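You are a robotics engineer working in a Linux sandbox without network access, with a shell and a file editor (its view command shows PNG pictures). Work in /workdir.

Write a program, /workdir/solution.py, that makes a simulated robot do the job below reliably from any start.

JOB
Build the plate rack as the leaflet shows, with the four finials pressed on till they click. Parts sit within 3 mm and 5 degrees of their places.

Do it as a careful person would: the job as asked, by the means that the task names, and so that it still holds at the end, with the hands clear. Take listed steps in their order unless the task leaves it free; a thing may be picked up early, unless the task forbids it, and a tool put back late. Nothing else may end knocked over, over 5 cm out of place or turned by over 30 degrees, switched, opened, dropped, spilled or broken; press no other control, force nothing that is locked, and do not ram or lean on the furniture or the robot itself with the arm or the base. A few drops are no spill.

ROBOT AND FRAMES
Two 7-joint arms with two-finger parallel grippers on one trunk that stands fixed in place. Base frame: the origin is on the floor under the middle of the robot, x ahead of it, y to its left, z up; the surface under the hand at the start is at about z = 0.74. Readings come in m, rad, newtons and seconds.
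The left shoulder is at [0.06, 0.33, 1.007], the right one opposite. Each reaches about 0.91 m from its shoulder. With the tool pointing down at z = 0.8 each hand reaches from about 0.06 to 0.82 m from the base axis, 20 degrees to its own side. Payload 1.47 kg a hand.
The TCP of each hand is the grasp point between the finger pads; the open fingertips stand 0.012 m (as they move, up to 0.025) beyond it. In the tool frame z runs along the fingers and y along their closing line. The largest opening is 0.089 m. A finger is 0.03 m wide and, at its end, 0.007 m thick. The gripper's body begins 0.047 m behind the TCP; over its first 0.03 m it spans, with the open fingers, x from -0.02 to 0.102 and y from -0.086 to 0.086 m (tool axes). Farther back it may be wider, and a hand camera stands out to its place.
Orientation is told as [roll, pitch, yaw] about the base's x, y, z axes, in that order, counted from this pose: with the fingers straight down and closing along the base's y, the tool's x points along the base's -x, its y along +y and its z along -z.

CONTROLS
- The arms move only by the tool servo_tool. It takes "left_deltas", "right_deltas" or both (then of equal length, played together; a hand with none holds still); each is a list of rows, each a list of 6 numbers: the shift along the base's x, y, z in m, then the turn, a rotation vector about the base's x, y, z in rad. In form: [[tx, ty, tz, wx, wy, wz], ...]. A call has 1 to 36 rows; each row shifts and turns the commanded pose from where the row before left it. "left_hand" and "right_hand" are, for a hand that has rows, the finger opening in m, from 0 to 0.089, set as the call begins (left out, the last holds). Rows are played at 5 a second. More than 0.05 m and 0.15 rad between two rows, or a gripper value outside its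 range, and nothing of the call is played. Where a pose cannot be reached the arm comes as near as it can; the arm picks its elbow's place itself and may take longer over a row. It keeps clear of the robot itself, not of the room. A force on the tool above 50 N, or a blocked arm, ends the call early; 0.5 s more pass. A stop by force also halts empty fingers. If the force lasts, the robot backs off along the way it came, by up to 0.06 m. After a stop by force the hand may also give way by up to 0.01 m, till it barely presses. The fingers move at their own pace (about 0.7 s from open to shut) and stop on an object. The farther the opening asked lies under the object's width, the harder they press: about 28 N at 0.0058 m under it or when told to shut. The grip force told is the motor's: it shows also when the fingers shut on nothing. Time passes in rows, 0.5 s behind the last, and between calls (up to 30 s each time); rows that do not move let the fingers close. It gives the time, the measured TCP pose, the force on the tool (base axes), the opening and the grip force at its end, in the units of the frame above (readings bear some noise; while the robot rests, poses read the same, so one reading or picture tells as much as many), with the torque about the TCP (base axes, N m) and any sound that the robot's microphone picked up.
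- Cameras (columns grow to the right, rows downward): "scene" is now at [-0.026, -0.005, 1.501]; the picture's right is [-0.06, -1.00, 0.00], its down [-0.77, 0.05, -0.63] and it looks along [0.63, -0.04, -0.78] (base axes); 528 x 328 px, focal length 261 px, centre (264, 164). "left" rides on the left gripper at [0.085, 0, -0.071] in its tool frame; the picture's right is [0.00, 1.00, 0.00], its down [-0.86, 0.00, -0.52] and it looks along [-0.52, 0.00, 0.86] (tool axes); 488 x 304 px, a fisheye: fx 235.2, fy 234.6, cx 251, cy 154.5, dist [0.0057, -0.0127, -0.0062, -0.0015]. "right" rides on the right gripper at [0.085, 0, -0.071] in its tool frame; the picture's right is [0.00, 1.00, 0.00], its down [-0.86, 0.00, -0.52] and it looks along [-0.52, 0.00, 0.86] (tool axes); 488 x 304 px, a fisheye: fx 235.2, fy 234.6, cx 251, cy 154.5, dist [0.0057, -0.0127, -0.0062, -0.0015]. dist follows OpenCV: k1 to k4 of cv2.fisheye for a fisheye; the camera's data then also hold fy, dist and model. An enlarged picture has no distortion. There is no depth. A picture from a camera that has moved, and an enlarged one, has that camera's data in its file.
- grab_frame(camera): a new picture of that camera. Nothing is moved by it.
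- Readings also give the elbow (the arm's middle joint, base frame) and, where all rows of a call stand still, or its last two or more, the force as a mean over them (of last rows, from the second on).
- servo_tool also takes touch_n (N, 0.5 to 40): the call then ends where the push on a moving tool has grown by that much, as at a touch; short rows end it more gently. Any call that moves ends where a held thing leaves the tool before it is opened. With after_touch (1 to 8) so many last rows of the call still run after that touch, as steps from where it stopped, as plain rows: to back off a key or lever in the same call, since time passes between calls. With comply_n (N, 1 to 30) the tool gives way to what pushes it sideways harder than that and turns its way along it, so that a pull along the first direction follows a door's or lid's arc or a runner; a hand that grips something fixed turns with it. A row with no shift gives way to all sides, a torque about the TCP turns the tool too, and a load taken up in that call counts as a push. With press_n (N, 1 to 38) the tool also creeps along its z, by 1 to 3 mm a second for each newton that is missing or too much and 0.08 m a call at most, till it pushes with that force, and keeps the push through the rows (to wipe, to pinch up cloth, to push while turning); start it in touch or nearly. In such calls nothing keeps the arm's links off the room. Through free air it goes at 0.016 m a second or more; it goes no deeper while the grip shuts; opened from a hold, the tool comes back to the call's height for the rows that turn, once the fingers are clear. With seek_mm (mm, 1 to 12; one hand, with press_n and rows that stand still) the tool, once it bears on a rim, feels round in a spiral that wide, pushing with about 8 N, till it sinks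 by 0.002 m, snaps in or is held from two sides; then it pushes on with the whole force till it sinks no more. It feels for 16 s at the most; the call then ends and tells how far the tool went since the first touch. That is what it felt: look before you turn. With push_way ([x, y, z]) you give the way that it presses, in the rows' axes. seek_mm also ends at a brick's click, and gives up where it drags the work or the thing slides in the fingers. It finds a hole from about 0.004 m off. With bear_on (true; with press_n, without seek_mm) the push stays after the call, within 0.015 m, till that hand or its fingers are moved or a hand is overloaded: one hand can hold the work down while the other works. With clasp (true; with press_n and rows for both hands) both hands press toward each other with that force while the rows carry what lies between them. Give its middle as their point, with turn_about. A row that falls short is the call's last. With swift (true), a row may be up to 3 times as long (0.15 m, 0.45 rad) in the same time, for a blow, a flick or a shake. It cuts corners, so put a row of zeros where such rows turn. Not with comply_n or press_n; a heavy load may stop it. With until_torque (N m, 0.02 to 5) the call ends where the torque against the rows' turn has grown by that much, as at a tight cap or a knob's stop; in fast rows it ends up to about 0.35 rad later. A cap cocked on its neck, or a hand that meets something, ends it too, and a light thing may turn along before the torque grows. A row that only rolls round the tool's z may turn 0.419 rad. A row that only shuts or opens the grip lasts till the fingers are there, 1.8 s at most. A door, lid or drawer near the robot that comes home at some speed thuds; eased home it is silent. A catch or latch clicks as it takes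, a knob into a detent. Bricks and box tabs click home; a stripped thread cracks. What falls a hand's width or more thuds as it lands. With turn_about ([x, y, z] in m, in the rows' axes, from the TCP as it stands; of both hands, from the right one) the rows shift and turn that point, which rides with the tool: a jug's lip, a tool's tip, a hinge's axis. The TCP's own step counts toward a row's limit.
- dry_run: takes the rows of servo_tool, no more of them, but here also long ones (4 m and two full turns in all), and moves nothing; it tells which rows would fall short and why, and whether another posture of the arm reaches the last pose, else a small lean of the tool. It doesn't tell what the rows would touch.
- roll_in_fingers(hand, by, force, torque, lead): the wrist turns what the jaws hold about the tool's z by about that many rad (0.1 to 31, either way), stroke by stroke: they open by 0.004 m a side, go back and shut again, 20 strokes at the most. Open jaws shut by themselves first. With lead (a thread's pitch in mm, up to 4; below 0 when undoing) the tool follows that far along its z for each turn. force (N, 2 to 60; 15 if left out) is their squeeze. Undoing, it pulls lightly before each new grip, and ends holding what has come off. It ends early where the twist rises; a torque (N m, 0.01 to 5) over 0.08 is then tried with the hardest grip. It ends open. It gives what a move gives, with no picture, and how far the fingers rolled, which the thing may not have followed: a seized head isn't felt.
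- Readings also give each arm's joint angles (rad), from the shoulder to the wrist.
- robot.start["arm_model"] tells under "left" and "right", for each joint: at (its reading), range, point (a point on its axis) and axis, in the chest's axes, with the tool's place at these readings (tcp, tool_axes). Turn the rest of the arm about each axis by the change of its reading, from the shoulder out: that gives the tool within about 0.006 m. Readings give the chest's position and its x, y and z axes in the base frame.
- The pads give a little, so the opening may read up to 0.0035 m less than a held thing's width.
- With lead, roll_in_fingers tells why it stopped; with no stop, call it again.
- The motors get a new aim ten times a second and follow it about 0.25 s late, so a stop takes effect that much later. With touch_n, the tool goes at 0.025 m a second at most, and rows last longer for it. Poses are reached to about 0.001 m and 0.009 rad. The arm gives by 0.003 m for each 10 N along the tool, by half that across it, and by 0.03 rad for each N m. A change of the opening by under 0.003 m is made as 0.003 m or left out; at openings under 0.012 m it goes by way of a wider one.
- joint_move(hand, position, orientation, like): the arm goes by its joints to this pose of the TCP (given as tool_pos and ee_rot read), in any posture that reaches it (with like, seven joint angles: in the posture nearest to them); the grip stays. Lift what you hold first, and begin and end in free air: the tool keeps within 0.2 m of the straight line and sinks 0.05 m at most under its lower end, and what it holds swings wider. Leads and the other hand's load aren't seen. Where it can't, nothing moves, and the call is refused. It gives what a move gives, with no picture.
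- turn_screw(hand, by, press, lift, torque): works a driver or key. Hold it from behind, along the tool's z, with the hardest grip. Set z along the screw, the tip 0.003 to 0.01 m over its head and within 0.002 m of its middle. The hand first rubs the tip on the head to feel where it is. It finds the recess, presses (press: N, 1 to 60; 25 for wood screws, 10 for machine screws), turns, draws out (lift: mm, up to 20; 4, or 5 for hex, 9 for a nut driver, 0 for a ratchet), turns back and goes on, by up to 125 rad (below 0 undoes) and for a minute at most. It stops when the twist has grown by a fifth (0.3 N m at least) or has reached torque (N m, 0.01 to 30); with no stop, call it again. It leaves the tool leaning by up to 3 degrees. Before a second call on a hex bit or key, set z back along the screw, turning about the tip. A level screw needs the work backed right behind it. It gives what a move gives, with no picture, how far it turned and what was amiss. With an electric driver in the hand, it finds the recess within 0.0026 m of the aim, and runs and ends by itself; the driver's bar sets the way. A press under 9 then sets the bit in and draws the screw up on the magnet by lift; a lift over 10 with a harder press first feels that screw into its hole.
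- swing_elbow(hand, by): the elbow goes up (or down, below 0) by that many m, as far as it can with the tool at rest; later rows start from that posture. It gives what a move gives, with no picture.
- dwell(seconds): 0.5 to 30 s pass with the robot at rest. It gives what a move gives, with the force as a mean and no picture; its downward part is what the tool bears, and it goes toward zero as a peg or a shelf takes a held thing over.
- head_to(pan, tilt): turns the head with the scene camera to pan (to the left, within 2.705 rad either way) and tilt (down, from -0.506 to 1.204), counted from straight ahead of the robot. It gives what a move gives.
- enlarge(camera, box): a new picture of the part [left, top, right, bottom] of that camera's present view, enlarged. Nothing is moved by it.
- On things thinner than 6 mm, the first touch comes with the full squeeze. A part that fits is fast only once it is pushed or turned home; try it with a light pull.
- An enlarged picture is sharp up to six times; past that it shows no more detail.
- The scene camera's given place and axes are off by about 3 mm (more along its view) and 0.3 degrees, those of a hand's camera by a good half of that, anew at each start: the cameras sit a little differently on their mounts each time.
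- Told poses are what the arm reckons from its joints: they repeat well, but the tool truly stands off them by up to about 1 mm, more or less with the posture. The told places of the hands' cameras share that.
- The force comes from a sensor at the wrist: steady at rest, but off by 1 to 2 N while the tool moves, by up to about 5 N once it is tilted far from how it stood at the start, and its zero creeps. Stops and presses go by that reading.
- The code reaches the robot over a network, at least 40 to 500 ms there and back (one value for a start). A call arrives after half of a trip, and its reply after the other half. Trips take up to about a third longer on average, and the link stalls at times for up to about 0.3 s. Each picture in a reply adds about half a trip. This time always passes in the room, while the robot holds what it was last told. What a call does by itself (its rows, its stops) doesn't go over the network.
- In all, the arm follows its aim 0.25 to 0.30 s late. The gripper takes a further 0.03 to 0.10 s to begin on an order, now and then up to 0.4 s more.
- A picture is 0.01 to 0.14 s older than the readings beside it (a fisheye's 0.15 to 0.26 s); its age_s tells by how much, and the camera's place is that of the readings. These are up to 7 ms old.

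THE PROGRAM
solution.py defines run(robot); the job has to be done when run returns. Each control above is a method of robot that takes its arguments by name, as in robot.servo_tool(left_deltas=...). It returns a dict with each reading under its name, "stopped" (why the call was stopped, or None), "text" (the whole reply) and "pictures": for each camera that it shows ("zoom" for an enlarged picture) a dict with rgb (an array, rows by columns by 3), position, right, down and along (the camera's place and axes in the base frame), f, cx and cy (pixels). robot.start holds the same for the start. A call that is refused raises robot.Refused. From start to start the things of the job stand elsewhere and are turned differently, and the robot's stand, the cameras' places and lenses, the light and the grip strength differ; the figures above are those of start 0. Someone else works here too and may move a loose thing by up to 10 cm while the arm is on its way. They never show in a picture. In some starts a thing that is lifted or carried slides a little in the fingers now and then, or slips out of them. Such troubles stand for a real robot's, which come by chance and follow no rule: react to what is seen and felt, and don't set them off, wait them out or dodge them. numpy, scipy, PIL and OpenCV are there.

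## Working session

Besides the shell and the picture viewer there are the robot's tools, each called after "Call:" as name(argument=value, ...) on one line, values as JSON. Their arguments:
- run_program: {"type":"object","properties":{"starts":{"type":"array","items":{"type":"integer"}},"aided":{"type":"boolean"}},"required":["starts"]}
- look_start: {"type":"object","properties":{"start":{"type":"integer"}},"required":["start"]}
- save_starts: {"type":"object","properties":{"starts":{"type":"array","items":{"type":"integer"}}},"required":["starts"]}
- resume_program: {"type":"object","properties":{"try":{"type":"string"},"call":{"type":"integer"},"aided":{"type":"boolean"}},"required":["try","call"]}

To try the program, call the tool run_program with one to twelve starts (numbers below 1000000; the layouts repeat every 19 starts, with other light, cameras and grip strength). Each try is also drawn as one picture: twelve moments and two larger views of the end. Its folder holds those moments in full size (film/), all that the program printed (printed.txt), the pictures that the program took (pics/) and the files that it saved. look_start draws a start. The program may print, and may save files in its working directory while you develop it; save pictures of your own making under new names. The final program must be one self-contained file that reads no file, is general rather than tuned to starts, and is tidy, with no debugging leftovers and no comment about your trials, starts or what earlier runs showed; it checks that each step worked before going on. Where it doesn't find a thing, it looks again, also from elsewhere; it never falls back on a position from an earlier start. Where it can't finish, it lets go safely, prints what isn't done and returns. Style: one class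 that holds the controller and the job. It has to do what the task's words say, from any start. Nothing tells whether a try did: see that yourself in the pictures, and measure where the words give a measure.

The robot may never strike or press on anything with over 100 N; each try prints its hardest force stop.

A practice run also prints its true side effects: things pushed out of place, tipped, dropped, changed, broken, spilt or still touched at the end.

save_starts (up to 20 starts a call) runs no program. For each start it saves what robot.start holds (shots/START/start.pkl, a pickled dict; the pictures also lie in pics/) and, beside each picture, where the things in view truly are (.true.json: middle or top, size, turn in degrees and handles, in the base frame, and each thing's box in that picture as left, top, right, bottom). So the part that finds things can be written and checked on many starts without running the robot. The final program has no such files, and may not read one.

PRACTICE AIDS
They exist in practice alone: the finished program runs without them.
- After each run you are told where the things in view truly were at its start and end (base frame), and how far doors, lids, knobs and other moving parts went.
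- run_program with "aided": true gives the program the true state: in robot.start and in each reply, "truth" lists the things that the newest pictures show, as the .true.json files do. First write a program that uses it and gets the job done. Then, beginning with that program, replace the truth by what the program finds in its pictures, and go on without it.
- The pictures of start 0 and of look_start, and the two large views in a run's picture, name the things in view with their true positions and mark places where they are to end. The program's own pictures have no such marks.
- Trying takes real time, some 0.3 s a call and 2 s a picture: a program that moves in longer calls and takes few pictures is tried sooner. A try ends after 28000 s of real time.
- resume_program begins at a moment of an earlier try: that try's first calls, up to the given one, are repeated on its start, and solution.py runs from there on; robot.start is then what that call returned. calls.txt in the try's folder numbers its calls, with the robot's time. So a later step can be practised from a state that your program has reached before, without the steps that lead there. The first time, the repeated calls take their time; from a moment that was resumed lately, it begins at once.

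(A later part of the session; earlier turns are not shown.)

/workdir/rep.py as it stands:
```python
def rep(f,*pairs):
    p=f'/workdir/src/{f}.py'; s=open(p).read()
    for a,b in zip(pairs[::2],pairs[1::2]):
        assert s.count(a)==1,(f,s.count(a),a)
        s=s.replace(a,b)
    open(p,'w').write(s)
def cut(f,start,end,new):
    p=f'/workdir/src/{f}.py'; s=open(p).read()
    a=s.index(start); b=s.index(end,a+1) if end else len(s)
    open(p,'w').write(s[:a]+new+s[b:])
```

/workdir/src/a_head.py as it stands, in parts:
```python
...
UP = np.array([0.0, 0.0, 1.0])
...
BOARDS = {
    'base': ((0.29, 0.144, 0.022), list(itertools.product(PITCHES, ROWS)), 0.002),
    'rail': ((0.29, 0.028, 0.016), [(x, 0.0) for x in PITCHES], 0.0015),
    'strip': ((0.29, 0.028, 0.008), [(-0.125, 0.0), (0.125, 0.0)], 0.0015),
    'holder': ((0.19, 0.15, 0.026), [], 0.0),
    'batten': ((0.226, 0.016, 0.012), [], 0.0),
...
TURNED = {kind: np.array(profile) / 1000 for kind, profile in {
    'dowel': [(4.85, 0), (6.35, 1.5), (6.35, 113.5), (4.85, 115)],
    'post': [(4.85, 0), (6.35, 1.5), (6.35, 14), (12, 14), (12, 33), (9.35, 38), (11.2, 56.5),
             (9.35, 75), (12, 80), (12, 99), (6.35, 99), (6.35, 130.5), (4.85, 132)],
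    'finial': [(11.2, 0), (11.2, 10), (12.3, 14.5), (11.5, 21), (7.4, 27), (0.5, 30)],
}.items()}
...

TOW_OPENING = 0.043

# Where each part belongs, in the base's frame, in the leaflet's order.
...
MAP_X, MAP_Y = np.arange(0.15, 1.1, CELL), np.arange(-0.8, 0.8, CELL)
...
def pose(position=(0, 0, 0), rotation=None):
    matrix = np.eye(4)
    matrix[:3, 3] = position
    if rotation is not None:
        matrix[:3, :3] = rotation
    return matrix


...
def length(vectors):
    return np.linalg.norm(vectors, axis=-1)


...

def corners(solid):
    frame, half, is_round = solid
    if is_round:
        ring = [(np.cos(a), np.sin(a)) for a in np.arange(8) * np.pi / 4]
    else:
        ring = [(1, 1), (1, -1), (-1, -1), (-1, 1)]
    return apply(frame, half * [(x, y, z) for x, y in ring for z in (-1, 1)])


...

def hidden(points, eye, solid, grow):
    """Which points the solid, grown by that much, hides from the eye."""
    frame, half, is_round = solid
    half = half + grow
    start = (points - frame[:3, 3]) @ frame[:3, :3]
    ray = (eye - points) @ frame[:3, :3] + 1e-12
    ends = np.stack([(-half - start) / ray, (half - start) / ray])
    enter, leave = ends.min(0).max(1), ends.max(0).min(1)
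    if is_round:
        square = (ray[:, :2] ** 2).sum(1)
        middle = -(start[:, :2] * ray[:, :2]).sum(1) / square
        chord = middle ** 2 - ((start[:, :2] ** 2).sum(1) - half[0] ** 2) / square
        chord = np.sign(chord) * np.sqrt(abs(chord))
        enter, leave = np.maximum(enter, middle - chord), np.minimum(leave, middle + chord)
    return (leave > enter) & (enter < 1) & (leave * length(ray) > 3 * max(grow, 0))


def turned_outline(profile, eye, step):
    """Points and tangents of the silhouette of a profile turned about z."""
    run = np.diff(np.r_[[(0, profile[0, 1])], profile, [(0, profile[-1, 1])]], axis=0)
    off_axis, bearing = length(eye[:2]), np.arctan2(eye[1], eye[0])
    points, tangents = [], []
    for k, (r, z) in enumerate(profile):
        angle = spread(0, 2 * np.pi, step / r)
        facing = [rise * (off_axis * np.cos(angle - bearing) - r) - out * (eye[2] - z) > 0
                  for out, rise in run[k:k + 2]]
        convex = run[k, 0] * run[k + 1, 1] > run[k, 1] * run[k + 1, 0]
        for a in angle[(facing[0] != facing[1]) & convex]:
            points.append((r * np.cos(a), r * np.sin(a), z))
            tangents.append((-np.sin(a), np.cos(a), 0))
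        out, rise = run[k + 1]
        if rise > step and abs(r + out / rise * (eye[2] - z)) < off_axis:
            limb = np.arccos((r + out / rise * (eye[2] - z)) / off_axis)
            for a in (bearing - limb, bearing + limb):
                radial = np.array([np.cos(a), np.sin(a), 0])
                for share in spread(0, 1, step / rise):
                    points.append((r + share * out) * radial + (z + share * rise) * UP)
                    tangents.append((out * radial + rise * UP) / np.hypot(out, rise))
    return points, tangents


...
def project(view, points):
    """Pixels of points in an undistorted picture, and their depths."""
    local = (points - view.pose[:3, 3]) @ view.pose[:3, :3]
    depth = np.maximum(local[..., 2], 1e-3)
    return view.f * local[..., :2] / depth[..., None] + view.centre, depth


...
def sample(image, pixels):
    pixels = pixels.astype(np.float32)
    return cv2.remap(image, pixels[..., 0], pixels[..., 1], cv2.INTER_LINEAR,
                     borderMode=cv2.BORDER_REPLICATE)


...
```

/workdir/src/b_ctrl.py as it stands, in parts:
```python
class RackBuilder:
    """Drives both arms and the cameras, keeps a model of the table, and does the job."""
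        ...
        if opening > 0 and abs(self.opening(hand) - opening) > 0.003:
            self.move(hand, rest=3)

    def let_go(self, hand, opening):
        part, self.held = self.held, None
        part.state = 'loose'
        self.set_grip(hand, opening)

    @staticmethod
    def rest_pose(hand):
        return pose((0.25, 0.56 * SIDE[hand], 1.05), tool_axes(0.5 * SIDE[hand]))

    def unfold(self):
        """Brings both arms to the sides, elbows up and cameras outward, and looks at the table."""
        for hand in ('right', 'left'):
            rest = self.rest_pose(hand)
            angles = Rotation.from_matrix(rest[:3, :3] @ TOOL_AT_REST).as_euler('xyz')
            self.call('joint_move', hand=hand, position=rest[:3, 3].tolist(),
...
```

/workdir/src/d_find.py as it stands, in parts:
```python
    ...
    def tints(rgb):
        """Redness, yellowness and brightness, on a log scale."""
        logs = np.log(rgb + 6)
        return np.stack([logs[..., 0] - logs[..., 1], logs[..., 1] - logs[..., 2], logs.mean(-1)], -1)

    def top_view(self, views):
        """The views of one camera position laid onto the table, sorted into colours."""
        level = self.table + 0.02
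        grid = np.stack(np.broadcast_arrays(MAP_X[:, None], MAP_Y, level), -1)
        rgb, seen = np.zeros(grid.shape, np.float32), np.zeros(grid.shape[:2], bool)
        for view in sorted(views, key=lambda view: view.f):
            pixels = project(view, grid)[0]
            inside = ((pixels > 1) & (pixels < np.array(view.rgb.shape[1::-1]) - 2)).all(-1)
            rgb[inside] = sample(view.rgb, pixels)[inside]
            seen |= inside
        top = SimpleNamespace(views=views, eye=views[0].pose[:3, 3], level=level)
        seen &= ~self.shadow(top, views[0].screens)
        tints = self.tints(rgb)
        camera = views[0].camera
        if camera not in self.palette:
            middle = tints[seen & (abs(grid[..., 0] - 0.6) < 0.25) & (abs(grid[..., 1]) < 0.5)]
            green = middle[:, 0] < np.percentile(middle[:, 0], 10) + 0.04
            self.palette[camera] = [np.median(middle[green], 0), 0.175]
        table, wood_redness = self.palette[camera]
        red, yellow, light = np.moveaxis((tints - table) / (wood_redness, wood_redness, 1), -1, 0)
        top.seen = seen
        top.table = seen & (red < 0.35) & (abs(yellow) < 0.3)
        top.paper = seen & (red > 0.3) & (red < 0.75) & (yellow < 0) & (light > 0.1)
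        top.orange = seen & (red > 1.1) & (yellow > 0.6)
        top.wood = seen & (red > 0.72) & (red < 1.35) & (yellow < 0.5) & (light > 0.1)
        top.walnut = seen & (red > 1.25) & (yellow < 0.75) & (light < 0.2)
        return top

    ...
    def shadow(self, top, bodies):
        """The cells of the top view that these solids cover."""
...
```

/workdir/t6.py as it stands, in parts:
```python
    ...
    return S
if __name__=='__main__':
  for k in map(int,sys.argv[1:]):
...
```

Call:
run_program(starts=[0,1,2,4,6,9,10,11,13,16], aided=true)

```text
start 0: the program ran to its end; ended at 453 s after 225 calls; force stops 0; side effects: none; picture: runs/017_start0/film.png
truly, at the start (base frame, m): plate rack base middle [0.694, 0.003, 0.751], turned -89.0 degrees; corner post middle [0.703, 0.369, 0.818], turned -90.0 degrees; corner post middle [0.703, 0.323, 0.818], turned -90.0 degrees; corner post middle [0.703, 0.277, 0.818], turned -90.0 degrees; corner post middle [0.703, 0.231, 0.818], turned -90.0 degrees; dowel middle [0.655, 0.369, 0.804], turned -90.0 degrees; dowel middle [0.655, 0.323, 0.804], turned -90.0 degrees; dowel middle [0.655, 0.277, 0.804], turned -90.0 degrees; dowel middle [0.655, 0.231, 0.804], turned -90.0 degrees; dowel middle [0.607, 0.369, 0.804], turned -90.0 degrees; dowel middle [0.607, 0.323, 0.804], turned -90.0 degrees; dowel middle [0.607, 0.277, 0.804], turned -90.0 degrees; dowel middle [0.607, 0.231, 0.804], turned -90.0 degrees; drilled top rail middle [0.715, -0.223, 0.76], turned 0.0 degrees; walnut cap strip middle [0.717, -0.327, 0.756], turned 1.0 degrees; drilled top rail middle [0.715, -0.281, 0.76], turned 0.0 degrees
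truly, at the end (base frame, m): plate rack base middle [0.635, 0.001, 0.751], turned -90.0 degrees; corner post middle [0.688, 0.228, 0.777], turned -18.0 degrees; corner post middle [0.702, 0.323, 0.818], turned -87.0 degrees; corner post middle [0.685, 0.126, 0.814], turned -103.0 degrees; corner post middle [0.684, -0.124, 0.814], turned -118.0 degrees; dowel middle [0.655, 0.369, 0.804], turned -90.0 degrees; dowel middle [0.655, 0.323, 0.804], turned -90.0 degrees; dowel middle [0.655, 0.277, 0.804], turned -90.0 degrees; dowel middle [0.65, 0.236, 0.804], turned -90.0 degrees; dowel middle [0.607, 0.369, 0.804], turned -90.0 degrees; dowel middle [0.607, 0.323, 0.804], turned -90.0 degrees; dowel middle [0.607, 0.277, 0.804], turned -90.0 degrees; dowel middle [0.607, 0.231, 0.804], turned -90.0 degrees; drilled top rail middle [0.715, -0.223, 0.76], turned 0.0 degrees; walnut cap strip middle [0.716, -0.357, 0.756], turned 15.0 degrees; drilled top rail middle [0.737, -0.154, 0.748], turned 7.0 degrees
real 594 cpu 46

start 1: the program ran to its end; ended at 589 s after 339 calls; force stops 0; side effects: pr finial1 on the floor; picture: runs/017_start1/film.png
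truly, at the start (base frame, m): plate rack base middle [0.724, 0.144, 0.751], turned 93.0 degrees; corner post middle [0.703, 0.519, 0.818], turned -90.0 degrees; corner post middle [0.703, 0.473, 0.818], turned -90.0 degrees; corner post middle [0.703, 0.427, 0.818], turned -90.0 degrees; corner post middle [0.703, 0.381, 0.818], turned -90.0 degrees; dowel middle [0.655, 0.519, 0.804], turned -90.0 degrees; dowel middle [0.655, 0.473, 0.804], turned -90.0 degrees; dowel middle [0.655, 0.427, 0.804], turned -90.0 degrees; dowel middle [0.655, 0.381, 0.804], turned -90.0 degrees; dowel middle [0.607, 0.519, 0.804], turned -90.0 degrees; dowel middle [0.607, 0.473, 0.804], turned -90.0 degrees; dowel middle [0.607, 0.427, 0.804], turned -90.0 degrees; dowel middle [0.607, 0.381, 0.804], turned -90.0 degrees; drilled top rail middle [0.737, -0.091, 0.76], turned -170.0 degrees; walnut cap strip middle [0.751, -0.187, 0.756], turned 4.0 degrees; drilled top rail middle [0.646, -0.311, 0.748], turned 174.0 degrees
truly, at the end (base frame, m): plate rack base middle [0.547, 0.132, 0.751], turned 93.0 degrees; corner post middle [0.491, 0.254, 0.814], turned -119.0 degrees; corner post middle [0.504, 0.005, 0.814], turned -141.0 degrees; corner post middle [0.59, 0.259, 0.814], turned -106.0 degrees; corner post middle [0.603, 0.009, 0.814], turned -126.0 degrees; dowel middle [0.655, 0.519, 0.804], turned -90.0 degrees; dowel middle [0.655, 0.473, 0.804], turned -90.0 degrees; dowel middle [0.655, 0.427, 0.804], turned -90.0 degrees; dowel middle [0.655, 0.381, 0.804], turned -90.0 degrees; dowel middle [0.601, 0.582, 0.762], turned 54.0 degrees; dowel middle [0.504, 0.048, 0.916], turned -120.0 degrees; dowel middle [0.661, 0.229, 0.746], turned 29.0 degrees; dowel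 middle [0.696, -0.097, 0.746], turned 82.0 degrees; drilled top rail middle [0.497, 0.13, 0.855], turned -87.0 degrees; walnut cap strip middle [0.751, -0.187, 0.756], turned 4.0 degrees; drilled top rail middle [0.596, 0.134, 0.855], turned -87.0 degrees
real 821 cpu 48

start 2: the program ran to its end; ended at 355 s after 196 calls; force stops 0; side effects: none; picture: runs/017_start2/film.png
truly, at the start (base frame, m): plate rack base middle [0.664, -0.046, 0.751], turned 83.0 degrees; corner post middle [0.603, 0.319, 0.818], turned -90.0 degrees; corner post middle [0.603, 0.273, 0.818], turned -90.0 degrees; corner post middle [0.603, 0.227, 0.818], turned -90.0 degrees; corner post middle [0.603, 0.181, 0.818], turned -90.0 degrees; dowel middle [0.555, 0.319, 0.804], turned -90.0 degrees; dowel middle [0.555, 0.273, 0.804], turned -90.0 degrees; dowel middle [0.555, 0.227, 0.804], turned -90.0 degrees; dowel middle [0.555, 0.181, 0.804], turned -90.0 degrees; dowel middle [0.507, 0.319, 0.804], turned -90.0 degrees; dowel middle [0.507, 0.273, 0.804], turned -90.0 degrees; dowel middle [0.507, 0.227, 0.804], turned -90.0 degrees; dowel middle [0.507, 0.181, 0.804], turned -90.0 degrees; drilled top rail middle [0.417, -0.236, 0.748], turned 81.0 degrees; walnut cap strip middle [0.615, -0.389, 0.756], turned 0.0 degrees; drilled top rail middle [0.615, -0.331, 0.76], turned 0.0 degrees
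truly, at the end (base frame, m): plate rack base middle [0.622, -0.022, 0.751], turned 83.0 degrees; corner post middle [0.596, 0.243, 0.832], turned -93.0 degrees; corner post middle [0.583, 0.109, 0.776], turned 4.0 degrees; corner post middle [0.688, 0.096, 0.814], turned -100.0 degrees; corner post middle [0.656, -0.152, 0.814], turned -113.0 degrees; dowel middle [0.555, 0.319, 0.804], turned -90.0 degrees; dowel middle [0.555, 0.273, 0.804], turned -90.0 degrees; dowel middle [0.555, 0.227, 0.804], turned -90.0 degrees; dowel middle [0.555, 0.181, 0.804], turned -90.0 degrees; dowel middle [0.507, 0.319, 0.804], turned -90.0 degrees; dowel middle [0.507, 0.273, 0.804], turned -90.0 degrees; dowel middle [0.507, 0.227, 0.804], turned -90.0 degrees; dowel middle [0.507, 0.181, 0.804], turned -90.0 degrees; drilled top rail middle [0.437, -0.204, 0.748], turned 80.0 degrees; walnut cap strip middle [0.615, -0.389, 0.756], turned 0.0 degrees; drilled top rail middle [0.615, -0.332, 0.76], turned -1.0 degrees
4 finial the fingers met something on their way to a finial
real 560 cpu 44

start 4: the program ran to its end; ended at 570 s after 300 calls; force stops 0; side effects: pr finial4 on the floor; picture: runs/017_start4/film.png
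truly, at the start (base frame, m): plate rack base middle [0.689, 0.109, 0.751], turned 88.0 degrees; corner post middle [0.703, 0.469, 0.818], turned -90.0 degrees; corner post middle [0.703, 0.423, 0.818], turned -90.0 degrees; corner post middle [0.703, 0.377, 0.818], turned -90.0 degrees; corner post middle [0.703, 0.331, 0.818], turned -90.0 degrees; dowel middle [0.655, 0.469, 0.804], turned -90.0 degrees; dowel middle [0.655, 0.423, 0.804], turned -90.0 degrees; dowel middle [0.655, 0.377, 0.804], turned -90.0 degrees; dowel middle [0.655, 0.331, 0.804], turned -90.0 degrees; dowel middle [0.607, 0.469, 0.804], turned -90.0 degrees; dowel middle [0.607, 0.423, 0.804], turned -90.0 degrees; dowel middle [0.607, 0.377, 0.804], turned -90.0 degrees; dowel middle [0.607, 0.331, 0.804], turned -90.0 degrees; drilled top rail middle [0.715, -0.123, 0.76], turned 0.0 degrees; walnut cap strip middle [0.815, -0.203, 0.755], turned 11.0 degrees; drilled top rail middle [0.674, -0.074, 0.748], turned 1.0 degrees
truly, at the end (base frame, m): plate rack base middle [0.573, 0.111, 0.751], turned 87.0 degrees; corner post middle [0.528, 0.238, 0.814], turned -112.0 degrees; corner post middle [0.518, -0.011, 0.814], turned -136.0 degrees; corner post middle [0.629, 0.235, 0.814], turned -104.0 degrees; corner post middle [0.618, -0.016, 0.814], turned -122.0 degrees; dowel middle [0.655, 0.469, 0.804], turned -90.0 degrees; dowel middle [0.655, 0.423, 0.804], turned -90.0 degrees; dowel middle [0.655, 0.377, 0.804], turned -90.0 degrees; dowel middle [0.655, 0.331, 0.804], turned -90.0 degrees; dowel middle [0.426, 0.397, 0.746], turned -27.0 degrees; dowel middle [0.522, 0.291, 0.746], turned 129.0 degrees; dowel middle [0.766, -0.015, 0.746], turned -10.0 degrees; dowel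 middle [0.669, 0.367, 0.772], turned 129.0 degrees; drilled top rail middle [0.624, 0.109, 0.855], turned 87.0 degrees; walnut cap strip middle [0.815, -0.203, 0.755], turned 11.0 degrees; drilled top rail middle [0.523, 0.113, 0.855], turned 88.0 degrees
5 finial a finial is not where it was seen
real 755 cpu 49

start 6: the program ran to its end; ended at 382 s after 212 calls; force stops 0; side effects: none; picture: runs/017_start6/film.png
truly, at the start (base frame, m): plate rack base middle [0.705, 0.132, 0.751], turned -92.0 degrees; corner post middle [0.603, 0.469, 0.818], turned -90.0 degrees; corner post middle [0.603, 0.423, 0.818], turned -90.0 degrees; corner post middle [0.603, 0.377, 0.818], turned -90.0 degrees; corner post middle [0.603, 0.331, 0.818], turned -90.0 degrees; dowel middle [0.555, 0.469, 0.804], turned -90.0 degrees; dowel middle [0.555, 0.423, 0.804], turned -90.0 degrees; dowel middle [0.555, 0.377, 0.804], turned -90.0 degrees; dowel middle [0.555, 0.331, 0.804], turned -90.0 degrees; dowel middle [0.507, 0.469, 0.804], turned -90.0 degrees; dowel middle [0.507, 0.423, 0.804], turned -90.0 degrees; dowel middle [0.507, 0.377, 0.804], turned -90.0 degrees; dowel middle [0.507, 0.331, 0.804], turned -90.0 degrees; drilled top rail middle [0.552, -0.143, 0.76], turned 173.0 degrees; walnut cap strip middle [0.615, -0.239, 0.756], turned 0.0 degrees; drilled top rail middle [0.588, -0.375, 0.748], turned -15.0 degrees
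truly, at the end (base frame, m): plate rack base middle [0.603, 0.078, 0.751], turned -89.0 degrees; corner post middle [0.582, 0.423, 0.778], turned 137.0 degrees; corner post middle [0.593, 0.268, 0.774], turned 13.0 degrees; corner post middle [0.651, 0.204, 0.814], turned -107.0 degrees; corner post middle [0.655, -0.046, 0.814], turned -122.0 degrees; dowel middle [0.555, 0.469, 0.804], turned -90.0 degrees; dowel middle [0.55, 0.427, 0.804], turned -90.0 degrees; dowel middle [0.56, 0.372, 0.804], turned -82.0 degrees; dowel middle [0.555, 0.331, 0.804], turned -90.0 degrees; dowel middle [0.507, 0.469, 0.804], turned -90.0 degrees; dowel middle [0.507, 0.423, 0.804], turned -90.0 degrees; dowel middle [0.507, 0.377, 0.804], turned -90.0 degrees; dowel middle [0.507, 0.331, 0.804], turned -90.0 degrees; drilled top rail middle [0.552, -0.143, 0.76], turned 173.0 degrees; walnut cap strip middle [0.615, -0.239, 0.756], turned 0.0 degrees; drilled top rail middle [0.588, -0.375, 0.748], turned -15.0 degrees
3 rail the fingers met something on their way to a rail
5 strip a strip slipped out of the fingers
real 536 cpu 47

start 9: the program ran to its end; ended at 662 s after 339 calls; force stops 0; side effects: pr finial3 on the floor; picture: runs/017_start9/film.png
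truly, at the start (base frame, m): plate rack base middle [0.751, 0.117, 0.751], turned -88.0 degrees; corner post middle [0.753, 0.469, 0.818], turned -90.0 degrees; corner post middle [0.753, 0.423, 0.818], turned -90.0 degrees; corner post middle [0.753, 0.377, 0.818], turned -90.0 degrees; corner post middle [0.753, 0.331, 0.818], turned -90.0 degrees; dowel middle [0.705, 0.469, 0.804], turned -90.0 degrees; dowel middle [0.705, 0.423, 0.804], turned -90.0 degrees; dowel middle [0.705, 0.377, 0.804], turned -90.0 degrees; dowel middle [0.705, 0.331, 0.804], turned -90.0 degrees; dowel middle [0.657, 0.469, 0.804], turned -90.0 degrees; dowel middle [0.657, 0.423, 0.804], turned -90.0 degrees; dowel middle [0.657, 0.377, 0.804], turned -90.0 degrees; dowel middle [0.657, 0.331, 0.804], turned -90.0 degrees; drilled top rail middle [0.781, -0.107, 0.76], turned 167.0 degrees; walnut cap strip middle [0.768, -0.247, 0.756], turned -1.0 degrees; drilled top rail middle [0.765, -0.181, 0.76], turned 0.0 degrees
truly, at the end (base frame, m): plate rack base middle [0.559, 0.102, 0.751], turned -87.0 degrees; corner post middle [0.503, 0.224, 0.814], turned -115.0 degrees; corner post middle [0.516, -0.025, 0.814], turned -138.0 degrees; corner post middle [0.603, 0.23, 0.814], turned -104.0 degrees; corner post middle [0.616, -0.019, 0.814], turned -122.0 degrees; dowel middle [0.705, 0.469, 0.804], turned -90.0 degrees; dowel middle [0.709, 0.42, 0.804], turned -89.0 degrees; dowel middle [0.705, 0.377, 0.804], turned -90.0 degrees; dowel middle [0.705, 0.331, 0.804], turned -90.0 degrees; dowel middle [0.643, 0.435, 0.824], turned -87.0 degrees; dowel middle [0.704, 0.447, 0.772], turned -65.0 degrees; dowel middle [0.66, 0.221, 0.746], turned 165.0 degrees; dowel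 middle [0.741, 0.186, 0.746], turned -110.0 degrees; drilled top rail middle [0.51, 0.1, 0.855], turned -87.0 degrees; walnut cap strip middle [0.768, -0.247, 0.756], turned -1.0 degrees; drilled top rail middle [0.609, 0.106, 0.855], turned 93.0 degrees
real 857 cpu 48

start 10: the program ran to its end; ended at 572 s after 334 calls; force stops 0; side effects: pr finial2 on the floor; picture: runs/017_start10/film.png
truly, at the start (base frame, m): plate rack base middle [0.703, 0.132, 0.751], turned -77.0 degrees; corner post middle [0.703, 0.469, 0.818], turned -90.0 degrees; corner post middle [0.703, 0.423, 0.818], turned -90.0 degrees; corner post middle [0.703, 0.377, 0.818], turned -90.0 degrees; corner post middle [0.703, 0.331, 0.818], turned -90.0 degrees; dowel middle [0.655, 0.469, 0.804], turned -90.0 degrees; dowel middle [0.655, 0.423, 0.804], turned -90.0 degrees; dowel middle [0.655, 0.377, 0.804], turned -90.0 degrees; dowel middle [0.655, 0.331, 0.804], turned -90.0 degrees; dowel middle [0.607, 0.469, 0.804], turned -90.0 degrees; dowel middle [0.607, 0.423, 0.804], turned -90.0 degrees; dowel middle [0.607, 0.377, 0.804], turned -90.0 degrees; dowel middle [0.607, 0.331, 0.804], turned -90.0 degrees; drilled top rail middle [0.715, -0.123, 0.76], turned 0.0 degrees; walnut cap strip middle [0.715, -0.239, 0.756], turned 0.0 degrees; drilled top rail middle [0.635, -0.192, 0.76], turned 180.0 degrees
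truly, at the end (base frame, m): plate rack base middle [0.572, 0.077, 0.751], turned -77.0 degrees; corner post middle [0.495, 0.187, 0.814], turned -120.0 degrees; corner post middle [0.552, -0.056, 0.814], turned -137.0 degrees; corner post middle [0.592, 0.21, 0.814], turned -107.0 degrees; corner post middle [0.65, -0.033, 0.814], turned -129.0 degrees; dowel middle [0.655, 0.469, 0.804], turned -90.0 degrees; dowel middle [0.655, 0.423, 0.804], turned -90.0 degrees; dowel middle [0.655, 0.377, 0.804], turned -90.0 degrees; dowel middle [0.655, 0.331, 0.804], turned -90.0 degrees; dowel middle [0.53, 0.389, 0.746], turned 173.0 degrees; dowel middle [0.533, 0.142, 0.768], turned 165.0 degrees; dowel middle [0.607, 0.378, 0.804], turned -117.0 degrees; dowel middle [0.748, 0.18, 0.746], turned -84.0 degrees; drilled top rail middle [0.621, 0.089, 0.855], turned 103.0 degrees; walnut cap strip middle [0.715, -0.239, 0.756], turned 0.0 degrees; drilled top rail middle [0.524, 0.065, 0.855], turned -77.0 degrees
real 787 cpu 50

start 11: the program ran to its end; ended at 630 s after 313 calls; force stops 0; side effects: none; picture: runs/017_start11/film.png
truly, at the start (base frame, m): plate rack base middle [0.714, 0.164, 0.751], turned 93.0 degrees; corner post middle [0.653, 0.519, 0.818], turned -90.0 degrees; corner post middle [0.653, 0.473, 0.818], turned -90.0 degrees; corner post middle [0.653, 0.427, 0.818], turned -90.0 degrees; corner post middle [0.653, 0.381, 0.818], turned -90.0 degrees; dowel middle [0.605, 0.519, 0.804], turned -90.0 degrees; dowel middle [0.605, 0.473, 0.804], turned -90.0 degrees; dowel middle [0.605, 0.427, 0.804], turned -90.0 degrees; dowel middle [0.605, 0.381, 0.804], turned -90.0 degrees; dowel middle [0.557,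 0.519, 0.804], turned -90.0 degrees; dowel middle [0.557, 0.473, 0.804], turned -90.0 degrees; dowel middle [0.557, 0.427, 0.804], turned -90.0 degrees; dowel middle [0.557, 0.381, 0.804], turned -90.0 degrees; drilled top rail middle [0.665, -0.073, 0.76], turned 0.0 degrees; walnut cap strip middle [0.665, -0.189, 0.756], turned 0.0 degrees; drilled top rail middle [0.665, -0.131, 0.76], turned 0.0 degrees
truly, at the end (base frame, m): plate rack base middle [0.553, 0.124, 0.751], turned 93.0 degrees; corner post middle [0.497, 0.246, 0.814], turned -118.0 degrees; corner post middle [0.51, -0.003, 0.814], turned -140.0 degrees; corner post middle [0.596, 0.252, 0.814], turned -107.0 degrees; corner post middle [0.609, 0.002, 0.814], turned -126.0 degrees; dowel middle [0.605, 0.519, 0.804], turned -90.0 degrees; dowel middle [0.605, 0.473, 0.804], turned -90.0 degrees; dowel middle [0.605, 0.427, 0.804], turned -90.0 degrees; dowel middle [0.605, 0.381, 0.804], turned -90.0 degrees; dowel middle [0.565, 0.2, 0.768], turned -165.0 degrees; dowel middle [0.514, 0.113, 0.869], turned -174.0 degrees; dowel middle [0.548, 0.391, 0.824], turned -95.0 degrees; dowel middle [0.539, 0.34, 0.767], turned -61.0 degrees; drilled top rail middle [0.503, 0.121, 0.855], turned 93.0 degrees; walnut cap strip middle [0.665, -0.189, 0.756], turned 0.0 degrees; drilled top rail middle [0.603, 0.126, 0.855], turned 93.0 degrees
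real 841 cpu 47

start 13: the program ran to its end; ended at 359 s after 216 calls; force stops 0; side effects: none; picture: runs/017_start13/film.png
truly, at the start (base frame, m): plate rack base middle [0.62, 0.117, 0.751], turned -87.0 degrees; corner post middle [0.603, 0.469, 0.818], turned -90.0 degrees; corner post middle [0.603, 0.423, 0.818], turned -90.0 degrees; corner post middle [0.603, 0.377, 0.818], turned -90.0 degrees; corner post middle [0.603, 0.331, 0.818], turned -90.0 degrees; dowel middle [0.555, 0.469, 0.804], turned -90.0 degrees; dowel middle [0.555, 0.423, 0.804], turned -90.0 degrees; dowel middle [0.555, 0.377, 0.804], turned -90.0 degrees; dowel middle [0.555, 0.331, 0.804], turned -90.0 degrees; dowel middle [0.507, 0.469, 0.804], turned -90.0 degrees; dowel middle [0.507, 0.423, 0.804], turned -90.0 degrees; dowel middle [0.507, 0.377, 0.804], turned -90.0 degrees; dowel middle [0.507, 0.331, 0.804], turned -90.0 degrees; drilled top rail middle [0.593, -0.108, 0.76], turned -165.0 degrees; walnut cap strip middle [0.615, -0.239, 0.756], turned 0.0 degrees; drilled top rail middle [0.688, -0.187, 0.76], turned 0.0 degrees
truly, at the end (base frame, m): plate rack base middle [0.564, 0.106, 0.751], turned -87.0 degrees; corner post middle [0.57, 0.281, 0.806], turned -100.0 degrees; corner post middle [0.603, 0.423, 0.818], turned -94.0 degrees; corner post middle [0.609, 0.233, 0.814], turned -106.0 degrees; corner post middle [0.62, -0.017, 0.814], turned -122.0 degrees; dowel middle [0.555, 0.469, 0.804], turned -90.0 degrees; dowel middle [0.555, 0.423, 0.804], turned -90.0 degrees; dowel middle [0.555, 0.377, 0.804], turned -90.0 degrees; dowel middle [0.555, 0.331, 0.804], turned -90.0 degrees; dowel middle [0.507, 0.469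, 0.804], turned -90.0 degrees; dowel middle [0.507, 0.423, 0.804], turned -90.0 degrees; dowel middle [0.507, 0.377, 0.804], turned -90.0 degrees; dowel middle [0.507, 0.331, 0.804], turned -90.0 degrees; drilled top rail middle [0.582, -0.061, 0.748], turned -179.0 degrees; walnut cap strip middle [0.615, -0.239, 0.756], turned 0.0 degrees; drilled top rail middle [0.688, -0.187, 0.76], turned 0.0 degrees
0 post a post slipped out of the fingers
5 strip the fingers did not close on a strip
real 568 cpu 43

start 16: the program ran to its end; ended at 418 s after 242 calls; force stops 0; side effects: none; picture: runs/017_start16/film.png
truly, at the start (base frame, m): plate rack base middle [0.683, 0.094, 0.751], turned -88.0 degrees; corner post middle [0.703, 0.469, 0.818], turned -90.0 degrees; corner post middle [0.703, 0.423, 0.818], turned -90.0 degrees; corner post middle [0.703, 0.377, 0.818], turned -90.0 degrees; corner post middle [0.703, 0.331, 0.818], turned -90.0 degrees; dowel middle [0.655, 0.469, 0.804], turned -90.0 degrees; dowel middle [0.655, 0.423, 0.804], turned -90.0 degrees; dowel middle [0.655, 0.377, 0.804], turned -90.0 degrees; dowel middle [0.655, 0.331, 0.804], turned -90.0 degrees; dowel middle [0.607, 0.469, 0.804], turned -90.0 degrees; dowel middle [0.607, 0.423, 0.804], turned -90.0 degrees; dowel middle [0.607, 0.377, 0.804], turned -90.0 degrees; dowel middle [0.607, 0.331, 0.804], turned -90.0 degrees; drilled top rail middle [0.73, -0.144, 0.76], turned 6.0 degrees; walnut cap strip middle [0.754, -0.247, 0.756], turned 0.0 degrees; drilled top rail middle [0.527, -0.082, 0.748], turned -89.0 degrees
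truly, at the end (base frame, m): plate rack base middle [0.551, 0.12, 0.751], turned -90.0 degrees; corner post middle [0.787, 0.439, 0.76], turned -109.0 degrees; corner post middle [0.68, 0.379, 0.778], turned 165.0 degrees; corner post middle [0.599, 0.246, 0.814], turned -103.0 degrees; corner post middle [0.602, -0.004, 0.814], turned -122.0 degrees; dowel middle [0.655, 0.469, 0.804], turned -90.0 degrees; dowel middle [0.655, 0.423, 0.804], turned -90.0 degrees; dowel middle [0.656, 0.38, 0.804], turned -113.0 degrees; dowel middle [0.65, 0.327, 0.804], turned -84.0 degrees; dowel middle [0.607, 0.469, 0.804], turned -90.0 degrees; dowel middle [0.607, 0.423, 0.804], turned -90.0 degrees; dowel middle [0.607, 0.377, 0.804], turned -90.0 degrees; dowel middle [0.607, 0.331, 0.804], turned -90.0 degrees; drilled top rail middle [0.73, -0.144, 0.76], turned 5.0 degrees; walnut cap strip middle [0.754, -0.253, 0.756], turned 1.0 degrees; drilled top rail middle [0.462, -0.058, 0.748], turned -91.0 degrees
real 637 cpu 47
```

```bash
cd /workdir; cat > dd.py <<'E'
import pickle,glob,numpy as np,cv2,importlib.util,sys
from types import SimpleNamespace
def lib():
    s=''.join(open(f'/workdir/src/{n}.py').read() for n in ('a_head','b_ctrl','c_fit','d_find','e_plan','f_job'))
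    open('/workdir/sol_off.py','w').write(s)
    spec=importlib.util.spec_from_file_location('sol_off','/workdir/sol_off.py'); m=importlib.util.module_from_spec(spec); spec.loader.exec_module(m); return m
def unpack(d):
    v=SimpleNamespace(**d); v.rgb=cv2.imdecode(d['rgb'],1).astype(np.float32); v.maps={}; return v
def files(): return sorted(glob.glob('/workdir/runs/017_*/drop*.pkl'),key=lambda f:(int(f.split('start')[1].split('/')[0]),f))
def name(f): return f.split('start')[1].replace('/drop','.').replace('.pkl','')
def load(n):
    a,b=n.split('.'); return pickle.load(open(f'/workdir/runs/017_start{a}/drop{b}.pkl','rb'))
if __name__=='__main__':
    np.set_printoptions(precision=3,suppress=True)
    prev={}
    for f in files():
        d=pickle.load(open(f,'rb')); s=name(f).split('.')[0]
        odd=[]
        for t in d['truth']:
            k=t['name'].split()[-1]
            if k!=d['kind']: continue
            c=np.array(t['centre'])
            known=[th for th in d['state']['things'] if th.kind==k and np.linalg.norm(th.pose[:2,3]-c[:2])<0.008]
            if (known and t['tilt']<12) or any(np.linalg.norm(c-p)<0.003 for p in prev.get(s,[])): continue
            prev.setdefault(s,[]).append(c)
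            b=d['state']['base'].pose; loc=b[:3,:3].T@(c-b[:3,3])
            odd.append(f"{c} tilt{t['tilt']} base{loc[:2]}")
        print(name(f),d['kind'],'from',d['lost'][:3,3],len(d['hands']),'->',' | '.join(odd))
E
python3 dd.py
```

```text
0.0 post from [0.701 0.323 0.849] 2 -> [0.702 0.323 0.818] tilt0 base[ 0.322 -0.066]
0.1 finial from [0.419 0.132 0.91 ] 2 -> 
0.2 post from [0.648 0.143 0.881] 2 -> [0.688 0.228 0.777] tilt88 base[ 0.227 -0.052]
0.3 rail from [ 0.708 -0.096  0.906] 2 -> [ 0.737 -0.154  0.748] tilt0 base[-0.155 -0.104]
0.4 finial from [ 0.608 -0.005  0.91 ] 2 -> 
0.5 strip from [ 0.715 -0.327  0.827] 2 -> [ 0.716 -0.357  0.756] tilt180 base[-0.358 -0.084]
1.0 dowel from [0.607 0.382 0.901] 2 -> [ 0.696 -0.097  0.746] tilt90 base[-0.236 -0.138]
1.1 finial from [0.366 0.211 0.809] 2 -> 
1.2 dowel from [0.596 0.245 0.902] 2 -> [0.596 0.244 0.921] tilt0 base[ 0.11  -0.055]
1.3 strip from [0.652 0.028 0.907] 2 -> 
1.4 dowel from [0.501 0.054 0.878] 2 -> [0.501 0.054 0.917] tilt0 base[-0.075  0.049] | [0.661 0.229 0.746] tilt90 base[ 0.092 -0.119]
1.5 finial from [0.393 0.122 0.877] 2 -> 
1.6 dowel from [0.596 0.481 0.887] 2 -> [0.601 0.582 0.762] tilt106 base[ 0.447 -0.077] | [0.504 0.048 0.916] tilt7 base[-0.081  0.047]
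2.0 post from [0.595 0.174 0.791] 2 -> [0.583 0.109 0.776] tilt93 base[0.125 0.056]
2.1 finial from [0.385 0.02  0.843] 2 -> 
2.2 post from [0.597 0.243 0.865] 2 -> [0.596 0.243 0.832] tilt0 base[0.26 0.06]
2.3 rail from [ 0.437 -0.208  0.79 ] 2 -> [ 0.437 -0.204  0.748] tilt0 base[-0.203  0.162]
2.5 strip from [ 0.664 -0.143  0.908] 2 -> 
4.0 dowel from [0.606 0.333 0.861] 2 -> [0.669 0.367 0.772] tilt90 base[ 0.258 -0.085]
4.1 finial from [0.486 0.157 0.91 ] 2 -> 
4.2 dowel from [0.62  0.123 0.901] 2 -> [ 0.766 -0.015  0.746] tilt90 base[-0.119 -0.199]
4.3 strip from [0.523 0.117 0.914] 2 -> 
4.4 dowel from [0.589 0.35  0.886] 2 -> [0.525 0.287 0.746] tilt90 base[0.172 0.055]
4.6 dowel from [0.619 0.247 0.9  ] 2 -> [0.426 0.397 0.746] tilt90 base[0.278 0.159] | [0.522 0.291 0.746] tilt90 base[0.176 0.058]
6.0 post from [0.593 0.345 0.791] 2 -> [0.593 0.268 0.774] tilt95 base[0.19  0.005]
6.1 finial from [0.476 0.004 0.803] 2 -> 
6.2 post from [0.603 0.47  0.819] 2 -> [0.582 0.423 0.778] tilt90 base[0.345 0.013]
6.4 finial from [0.65  0.205 0.894] 2 -> 
9.0 dowel from [0.642 0.217 0.885] 2 -> [0.641 0.216 0.798] tilt0 base[ 0.109 -0.087]
9.1 finial from [ 0.584 -0.012  0.91 ] 2 -> 
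9.2 dowel from [0.636 0.273 0.9  ] 2 -> [0.66  0.221 0.746] tilt90 base[ 0.113 -0.107] | [0.741 0.186 0.746] tilt90 base[ 0.074 -0.186]
9.3 strip from [0.51  0.099 0.894] 2 -> [ 0.768 -0.247  0.756] tilt0 base[-0.36  -0.189]
9.4 dowel from [0.657 0.425 0.82 ] 2 -> [0.704 0.447 0.772] tilt90 base[ 0.336 -0.163]
9.5 finial from [0.413 0.209 0.842] 2 -> 
9.6 dowel from [0.643 0.436 0.886] 2 -> [0.643 0.435 0.824] tilt0 base[ 0.328 -0.101]
10.0 dowel from [0.622 0.173 0.902] 2 -> [0.748 0.18  0.746] tilt90 base[ 0.061 -0.194]
10.1 finial from [0.424 0.091 0.844] 2 -> 
10.2 dowel from [0.607 0.376 0.842] 2 -> [0.607 0.378 0.804] tilt0 base[ 0.286 -0.103]
10.3 strip from [ 0.613 -0.095  0.904] 2 -> 
10.4 dowel from [0.558 0.238 0.886] 2 -> [0.533 0.142 0.768] tilt90 base[0.073 0.024]
10.5 finial from [ 0.529 -0.051  0.91 ] 2 -> 
10.6 dowel from [0.606 0.468 0.886] 2 -> [0.53  0.389 0.746] tilt90 base[ 0.314 -0.03 ]
11.0 dowel from [0.557 0.381 0.861] 2 -> [0.539 0.34  0.767] tilt112 base[0.216 0.002]
11.1 finial from [0.461 0.111 0.911] 2 -> 
11.2 dowel from [0.55  0.394 0.901] 2 -> [0.549 0.391 0.824] tilt1 base[ 0.267 -0.011]
11.3 strip from [ 0.621 -0.143  0.916] 2 -> [ 0.665 -0.189  0.756] tilt0 base[-0.319 -0.096]
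11.4 dowel from [0.507 0.184 0.901] 2 -> [0.507 0.182 0.921] tilt0 base[0.06  0.042]
11.5 finial from [0.558 0.256 0.91 ] 2 -> 
11.6 dowel from [0.518 0.258 0.9  ] 2 -> [0.565 0.2   0.768] tilt90 base[ 0.075 -0.017] | [0.514 0.113 0.869] tilt90 base[-0.009  0.039]
13.1 finial from [0.566 0.039 0.908] 2 -> 
13.2 post from [0.572 0.281 0.881] 2 -> [0.57  0.281 0.806] tilt0 base[ 0.175 -0.013] | [0.603 0.423 0.818] tilt0 base[ 0.315 -0.052]
13.3 rail from [ 0.586 -0.08   0.905] 2 -> [ 0.582 -0.061  0.748] tilt0 base[-0.167 -0.009]
13.4 finial from [ 0.503 -0.006  0.909] 2 -> 
16.0 post from [0.702 0.421 0.88 ] 2 -> [0.68  0.379 0.778] tilt90 base[ 0.258 -0.132]
16.1 finial from [ 0.503 -0.005  0.895] 2 -> 
16.2 post from [0.703 0.468 0.881] 2 -> [0.787 0.439 0.76 ] tilt102 base[ 0.317 -0.239]
16.3 rail from [ 0.445 -0.061  0.912] 2 -> [ 0.462 -0.058  0.748] tilt0 base[-0.177  0.09 ]
16.4 finial from [0.513 0.329 0.843] 2 -> 
16.5 strip from [ 0.685 -0.231  0.906] 2 -> 
```

```bash
cd /workdir; cat > dshow.py <<'E'
import dd,sys,numpy as np,cv2
L=dd.lib()
rows=[]
for n in sys.argv[1:]:
    d=dd.load(n); c=np.array([*d['lost'][:2,3],0.76])
    vs=[dd.unpack(v) for v in d['views'][1:]]
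    v=min(vs,key=lambda v:np.linalg.norm(L.project(v,c)[0]-(264,164)))
    ims=[cv2.resize(x.rgb,None,fx=300/x.rgb.shape[0],fy=300/x.rgb.shape[0],interpolation=cv2.INTER_AREA) for x in [v]+[dd.unpack(h) for h in d['hands']]]
    im=np.ascontiguousarray(np.hstack(ims).astype(np.uint8)); cv2.putText(im,n,(5,20),0,0.7,(255,255,0),2)
    rows.append(im)
w=max(r.shape[1] for r in rows)
cv2.imwrite('m.png',np.vstack([np.pad(r,((0,0),(0,w-r.shape[1]),(0,0))) for r in rows])[...,::-1])
E
python3 dshow.py 0.2 2.0 9.4 11.6
```

```text
(no output)
```

View /workdir/m.png

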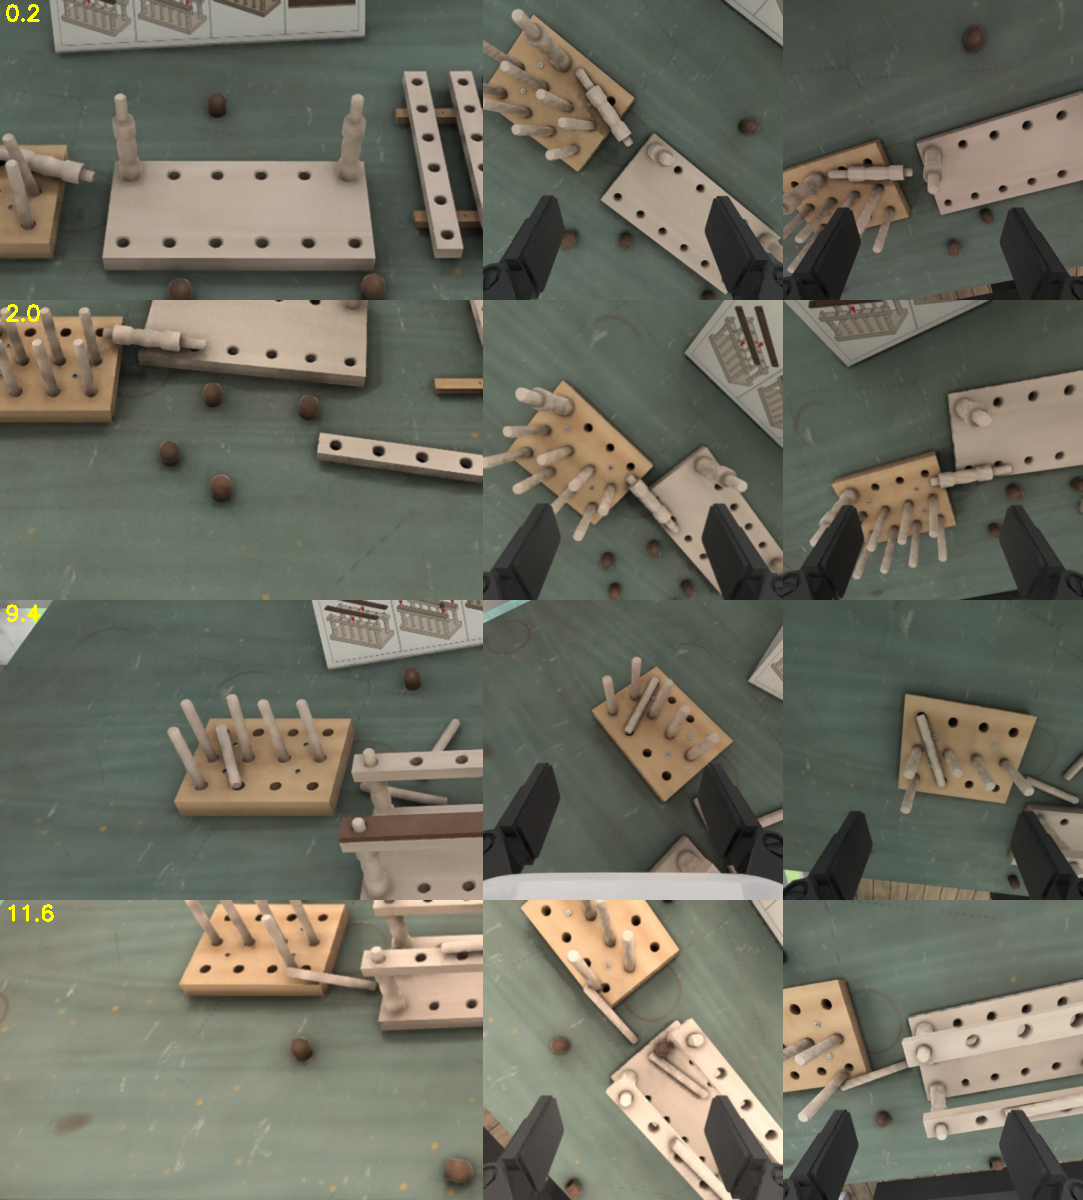

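```bash
cd /workdir
python3 - <<'E'
from rep import *
cut('a_head','def hidden(points','def turned_outline','''def crossing(points, eye, solid, grow=0.0):
    """The share of the way from each point to the eye at which it leaves a solid, or zero."""
    frame, half, is_round = solid
    half = half + grow
    start = (points - frame[:3, 3]) @ frame[:3, :3]
    ray = (eye - points) @ frame[:3, :3] + 1e-12
    ends = np.stack([(-half - start) / ray, (half - start) / ray])
    enter, leave = ends.min(0).max(-1), ends.max(0).min(-1)
    if is_round:
        square = (ray[..., :2] ** 2).sum(-1)
        middle = -(start[..., :2] * ray[..., :2]).sum(-1) / square
        chord = middle ** 2 - ((start[..., :2] ** 2).sum(-1) - half[0] ** 2) / square
        chord = np.sign(chord) * np.sqrt(abs(chord))
        enter, leave = np.maximum(enter, middle - chord), np.minimum(leave, middle + chord)
    return leave * ((leave > enter) & (enter < 1) & (leave > 0))


def hidden(points, eye, solid, grow):
    """Which points the solid, grown by that much, hides from the eye."""
    return crossing(points, eye, solid, grow) * length(eye - points) > 3 * max(grow, 0)


''')
rep('a_head','''TOW_OPENING = 0.043
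''','''COLOUR = {'base': 'wood', 'post': 'wood', 'rail': 'wood', 'dowel': 'wood', 'strip': 'walnut',
          'finial': 'walnut', 'holder': 'orange', 'batten': 'orange', 'leaflet': 'paper'}
TOW_OPENING = 0.043
''','''def corners(solid):''','''def middle_of(kind):
    """The middle of a part, in its own frame."""
    return UP * (BOARDS[kind][0][2] if kind in BOARDS else TURNED[kind][-1, 1]) / 2


def corners(solid):''')
cut('d_find','    def top_view(self','    @staticmethod\n    def along_sight','''    def colours(self, rgb, camera):
        """Masks of the pixels that have the colour of each material."""
        table, wood_redness = self.palette[camera]
        red, yellow, light = np.moveaxis((self.tints(rgb) - table) / (wood_redness, wood_redness, 1), -1, 0)
        return {'table': (red < 0.35) & (abs(yellow) < 0.3),
                'paper': (red > 0.3) & (red < 0.75) & (yellow < 0) & (light > 0.1),
                'orange': (red > 1.1) & (yellow > 0.6),
                'wood': (red > 0.72) & (red < 1.35) & (yellow < 0.5) & (light > 0.1),
                'walnut': (red > 1.25) & (yellow < 0.75) & (light < 0.2)}

    def top_view(self, views):
        """The head camera's views laid onto the table, sorted into colours."""
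        level = self.table + 0.02
        grid = np.stack(np.broadcast_arrays(MAP_X[:, None], MAP_Y, level), -1)
        rgb, seen = np.zeros(grid.shape, np.float32), np.zeros(grid.shape[:2], bool)
        for view in sorted(views, key=lambda view: view.f):
            pixels = project(view, grid)[0]
            inside = ((pixels > 1) & (pixels < np.array(view.rgb.shape[1::-1]) - 2)).all(-1)
            rgb[inside] = sample(view.rgb, pixels)[inside]
            seen |= inside
        top = SimpleNamespace(views=views, eye=views[0].pose[:3, 3], level=level)
        seen &= ~self.shadow(top, views[0].screens)
        if 'scene' not in self.palette:
            middle = self.tints(rgb[seen & (abs(grid[..., 0] - 0.6) < 0.25) & (abs(grid[..., 1]) < 0.5)])
            green = middle[:, 0] < np.percentile(middle[:, 0], 10) + 0.04
            self.palette['scene'] = [np.median(middle[green], 0), 0.175]
        vars(top).update({name: mask & seen for name, mask in self.colours(rgb, 'scene').items()})
        return top

''')
E
cat > dcol.py <<'E'
import dd,sys,numpy as np,cv2
L=dd.lib()
rows=[]
for n in sys.argv[1:]:
    d=dd.load(n); c=np.array([*d['lost'][:2,3],0.76])
    S=L.RackBuilder.__new__(L.RackBuilder); S.__dict__.update(d['state'])
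    vs=[dd.unpack(v) for v in d['views'][1:]]
    v=min(vs,key=lambda v:np.linalg.norm(L.project(v,c)[0]-(264,164)))
    ims=[]
    for x in [v]+[dd.unpack(h) for h in d['hands']]:
        m=S.colours(x.rgb,x.camera); im=x.rgb*0.5
        for k,col in dict(table=(0,90,0),paper=(255,255,255),orange=(255,128,0),wood=(255,255,0),walnut=(255,0,255)).items(): im[m[k]]=col
        ims.append(cv2.resize(im,None,fx=240/x.rgb.shape[0],fy=240/x.rgb.shape[0],interpolation=cv2.INTER_AREA))
    im=np.ascontiguousarray(np.hstack(ims).astype(np.uint8)); cv2.putText(im,n,(5,20),0,0.7,(0,255,255),2)
    rows.append(im)
w=max(r.shape[1] for r in rows)
cv2.imwrite('m.png',np.vstack([np.pad(r,((0,0),(0,w-r.shape[1]),(0,0))) for r in rows])[...,::-1])
E
python3 dcol.py 0.2 4.3 9.4 11.6 16.1
```

```text
(no output)
```

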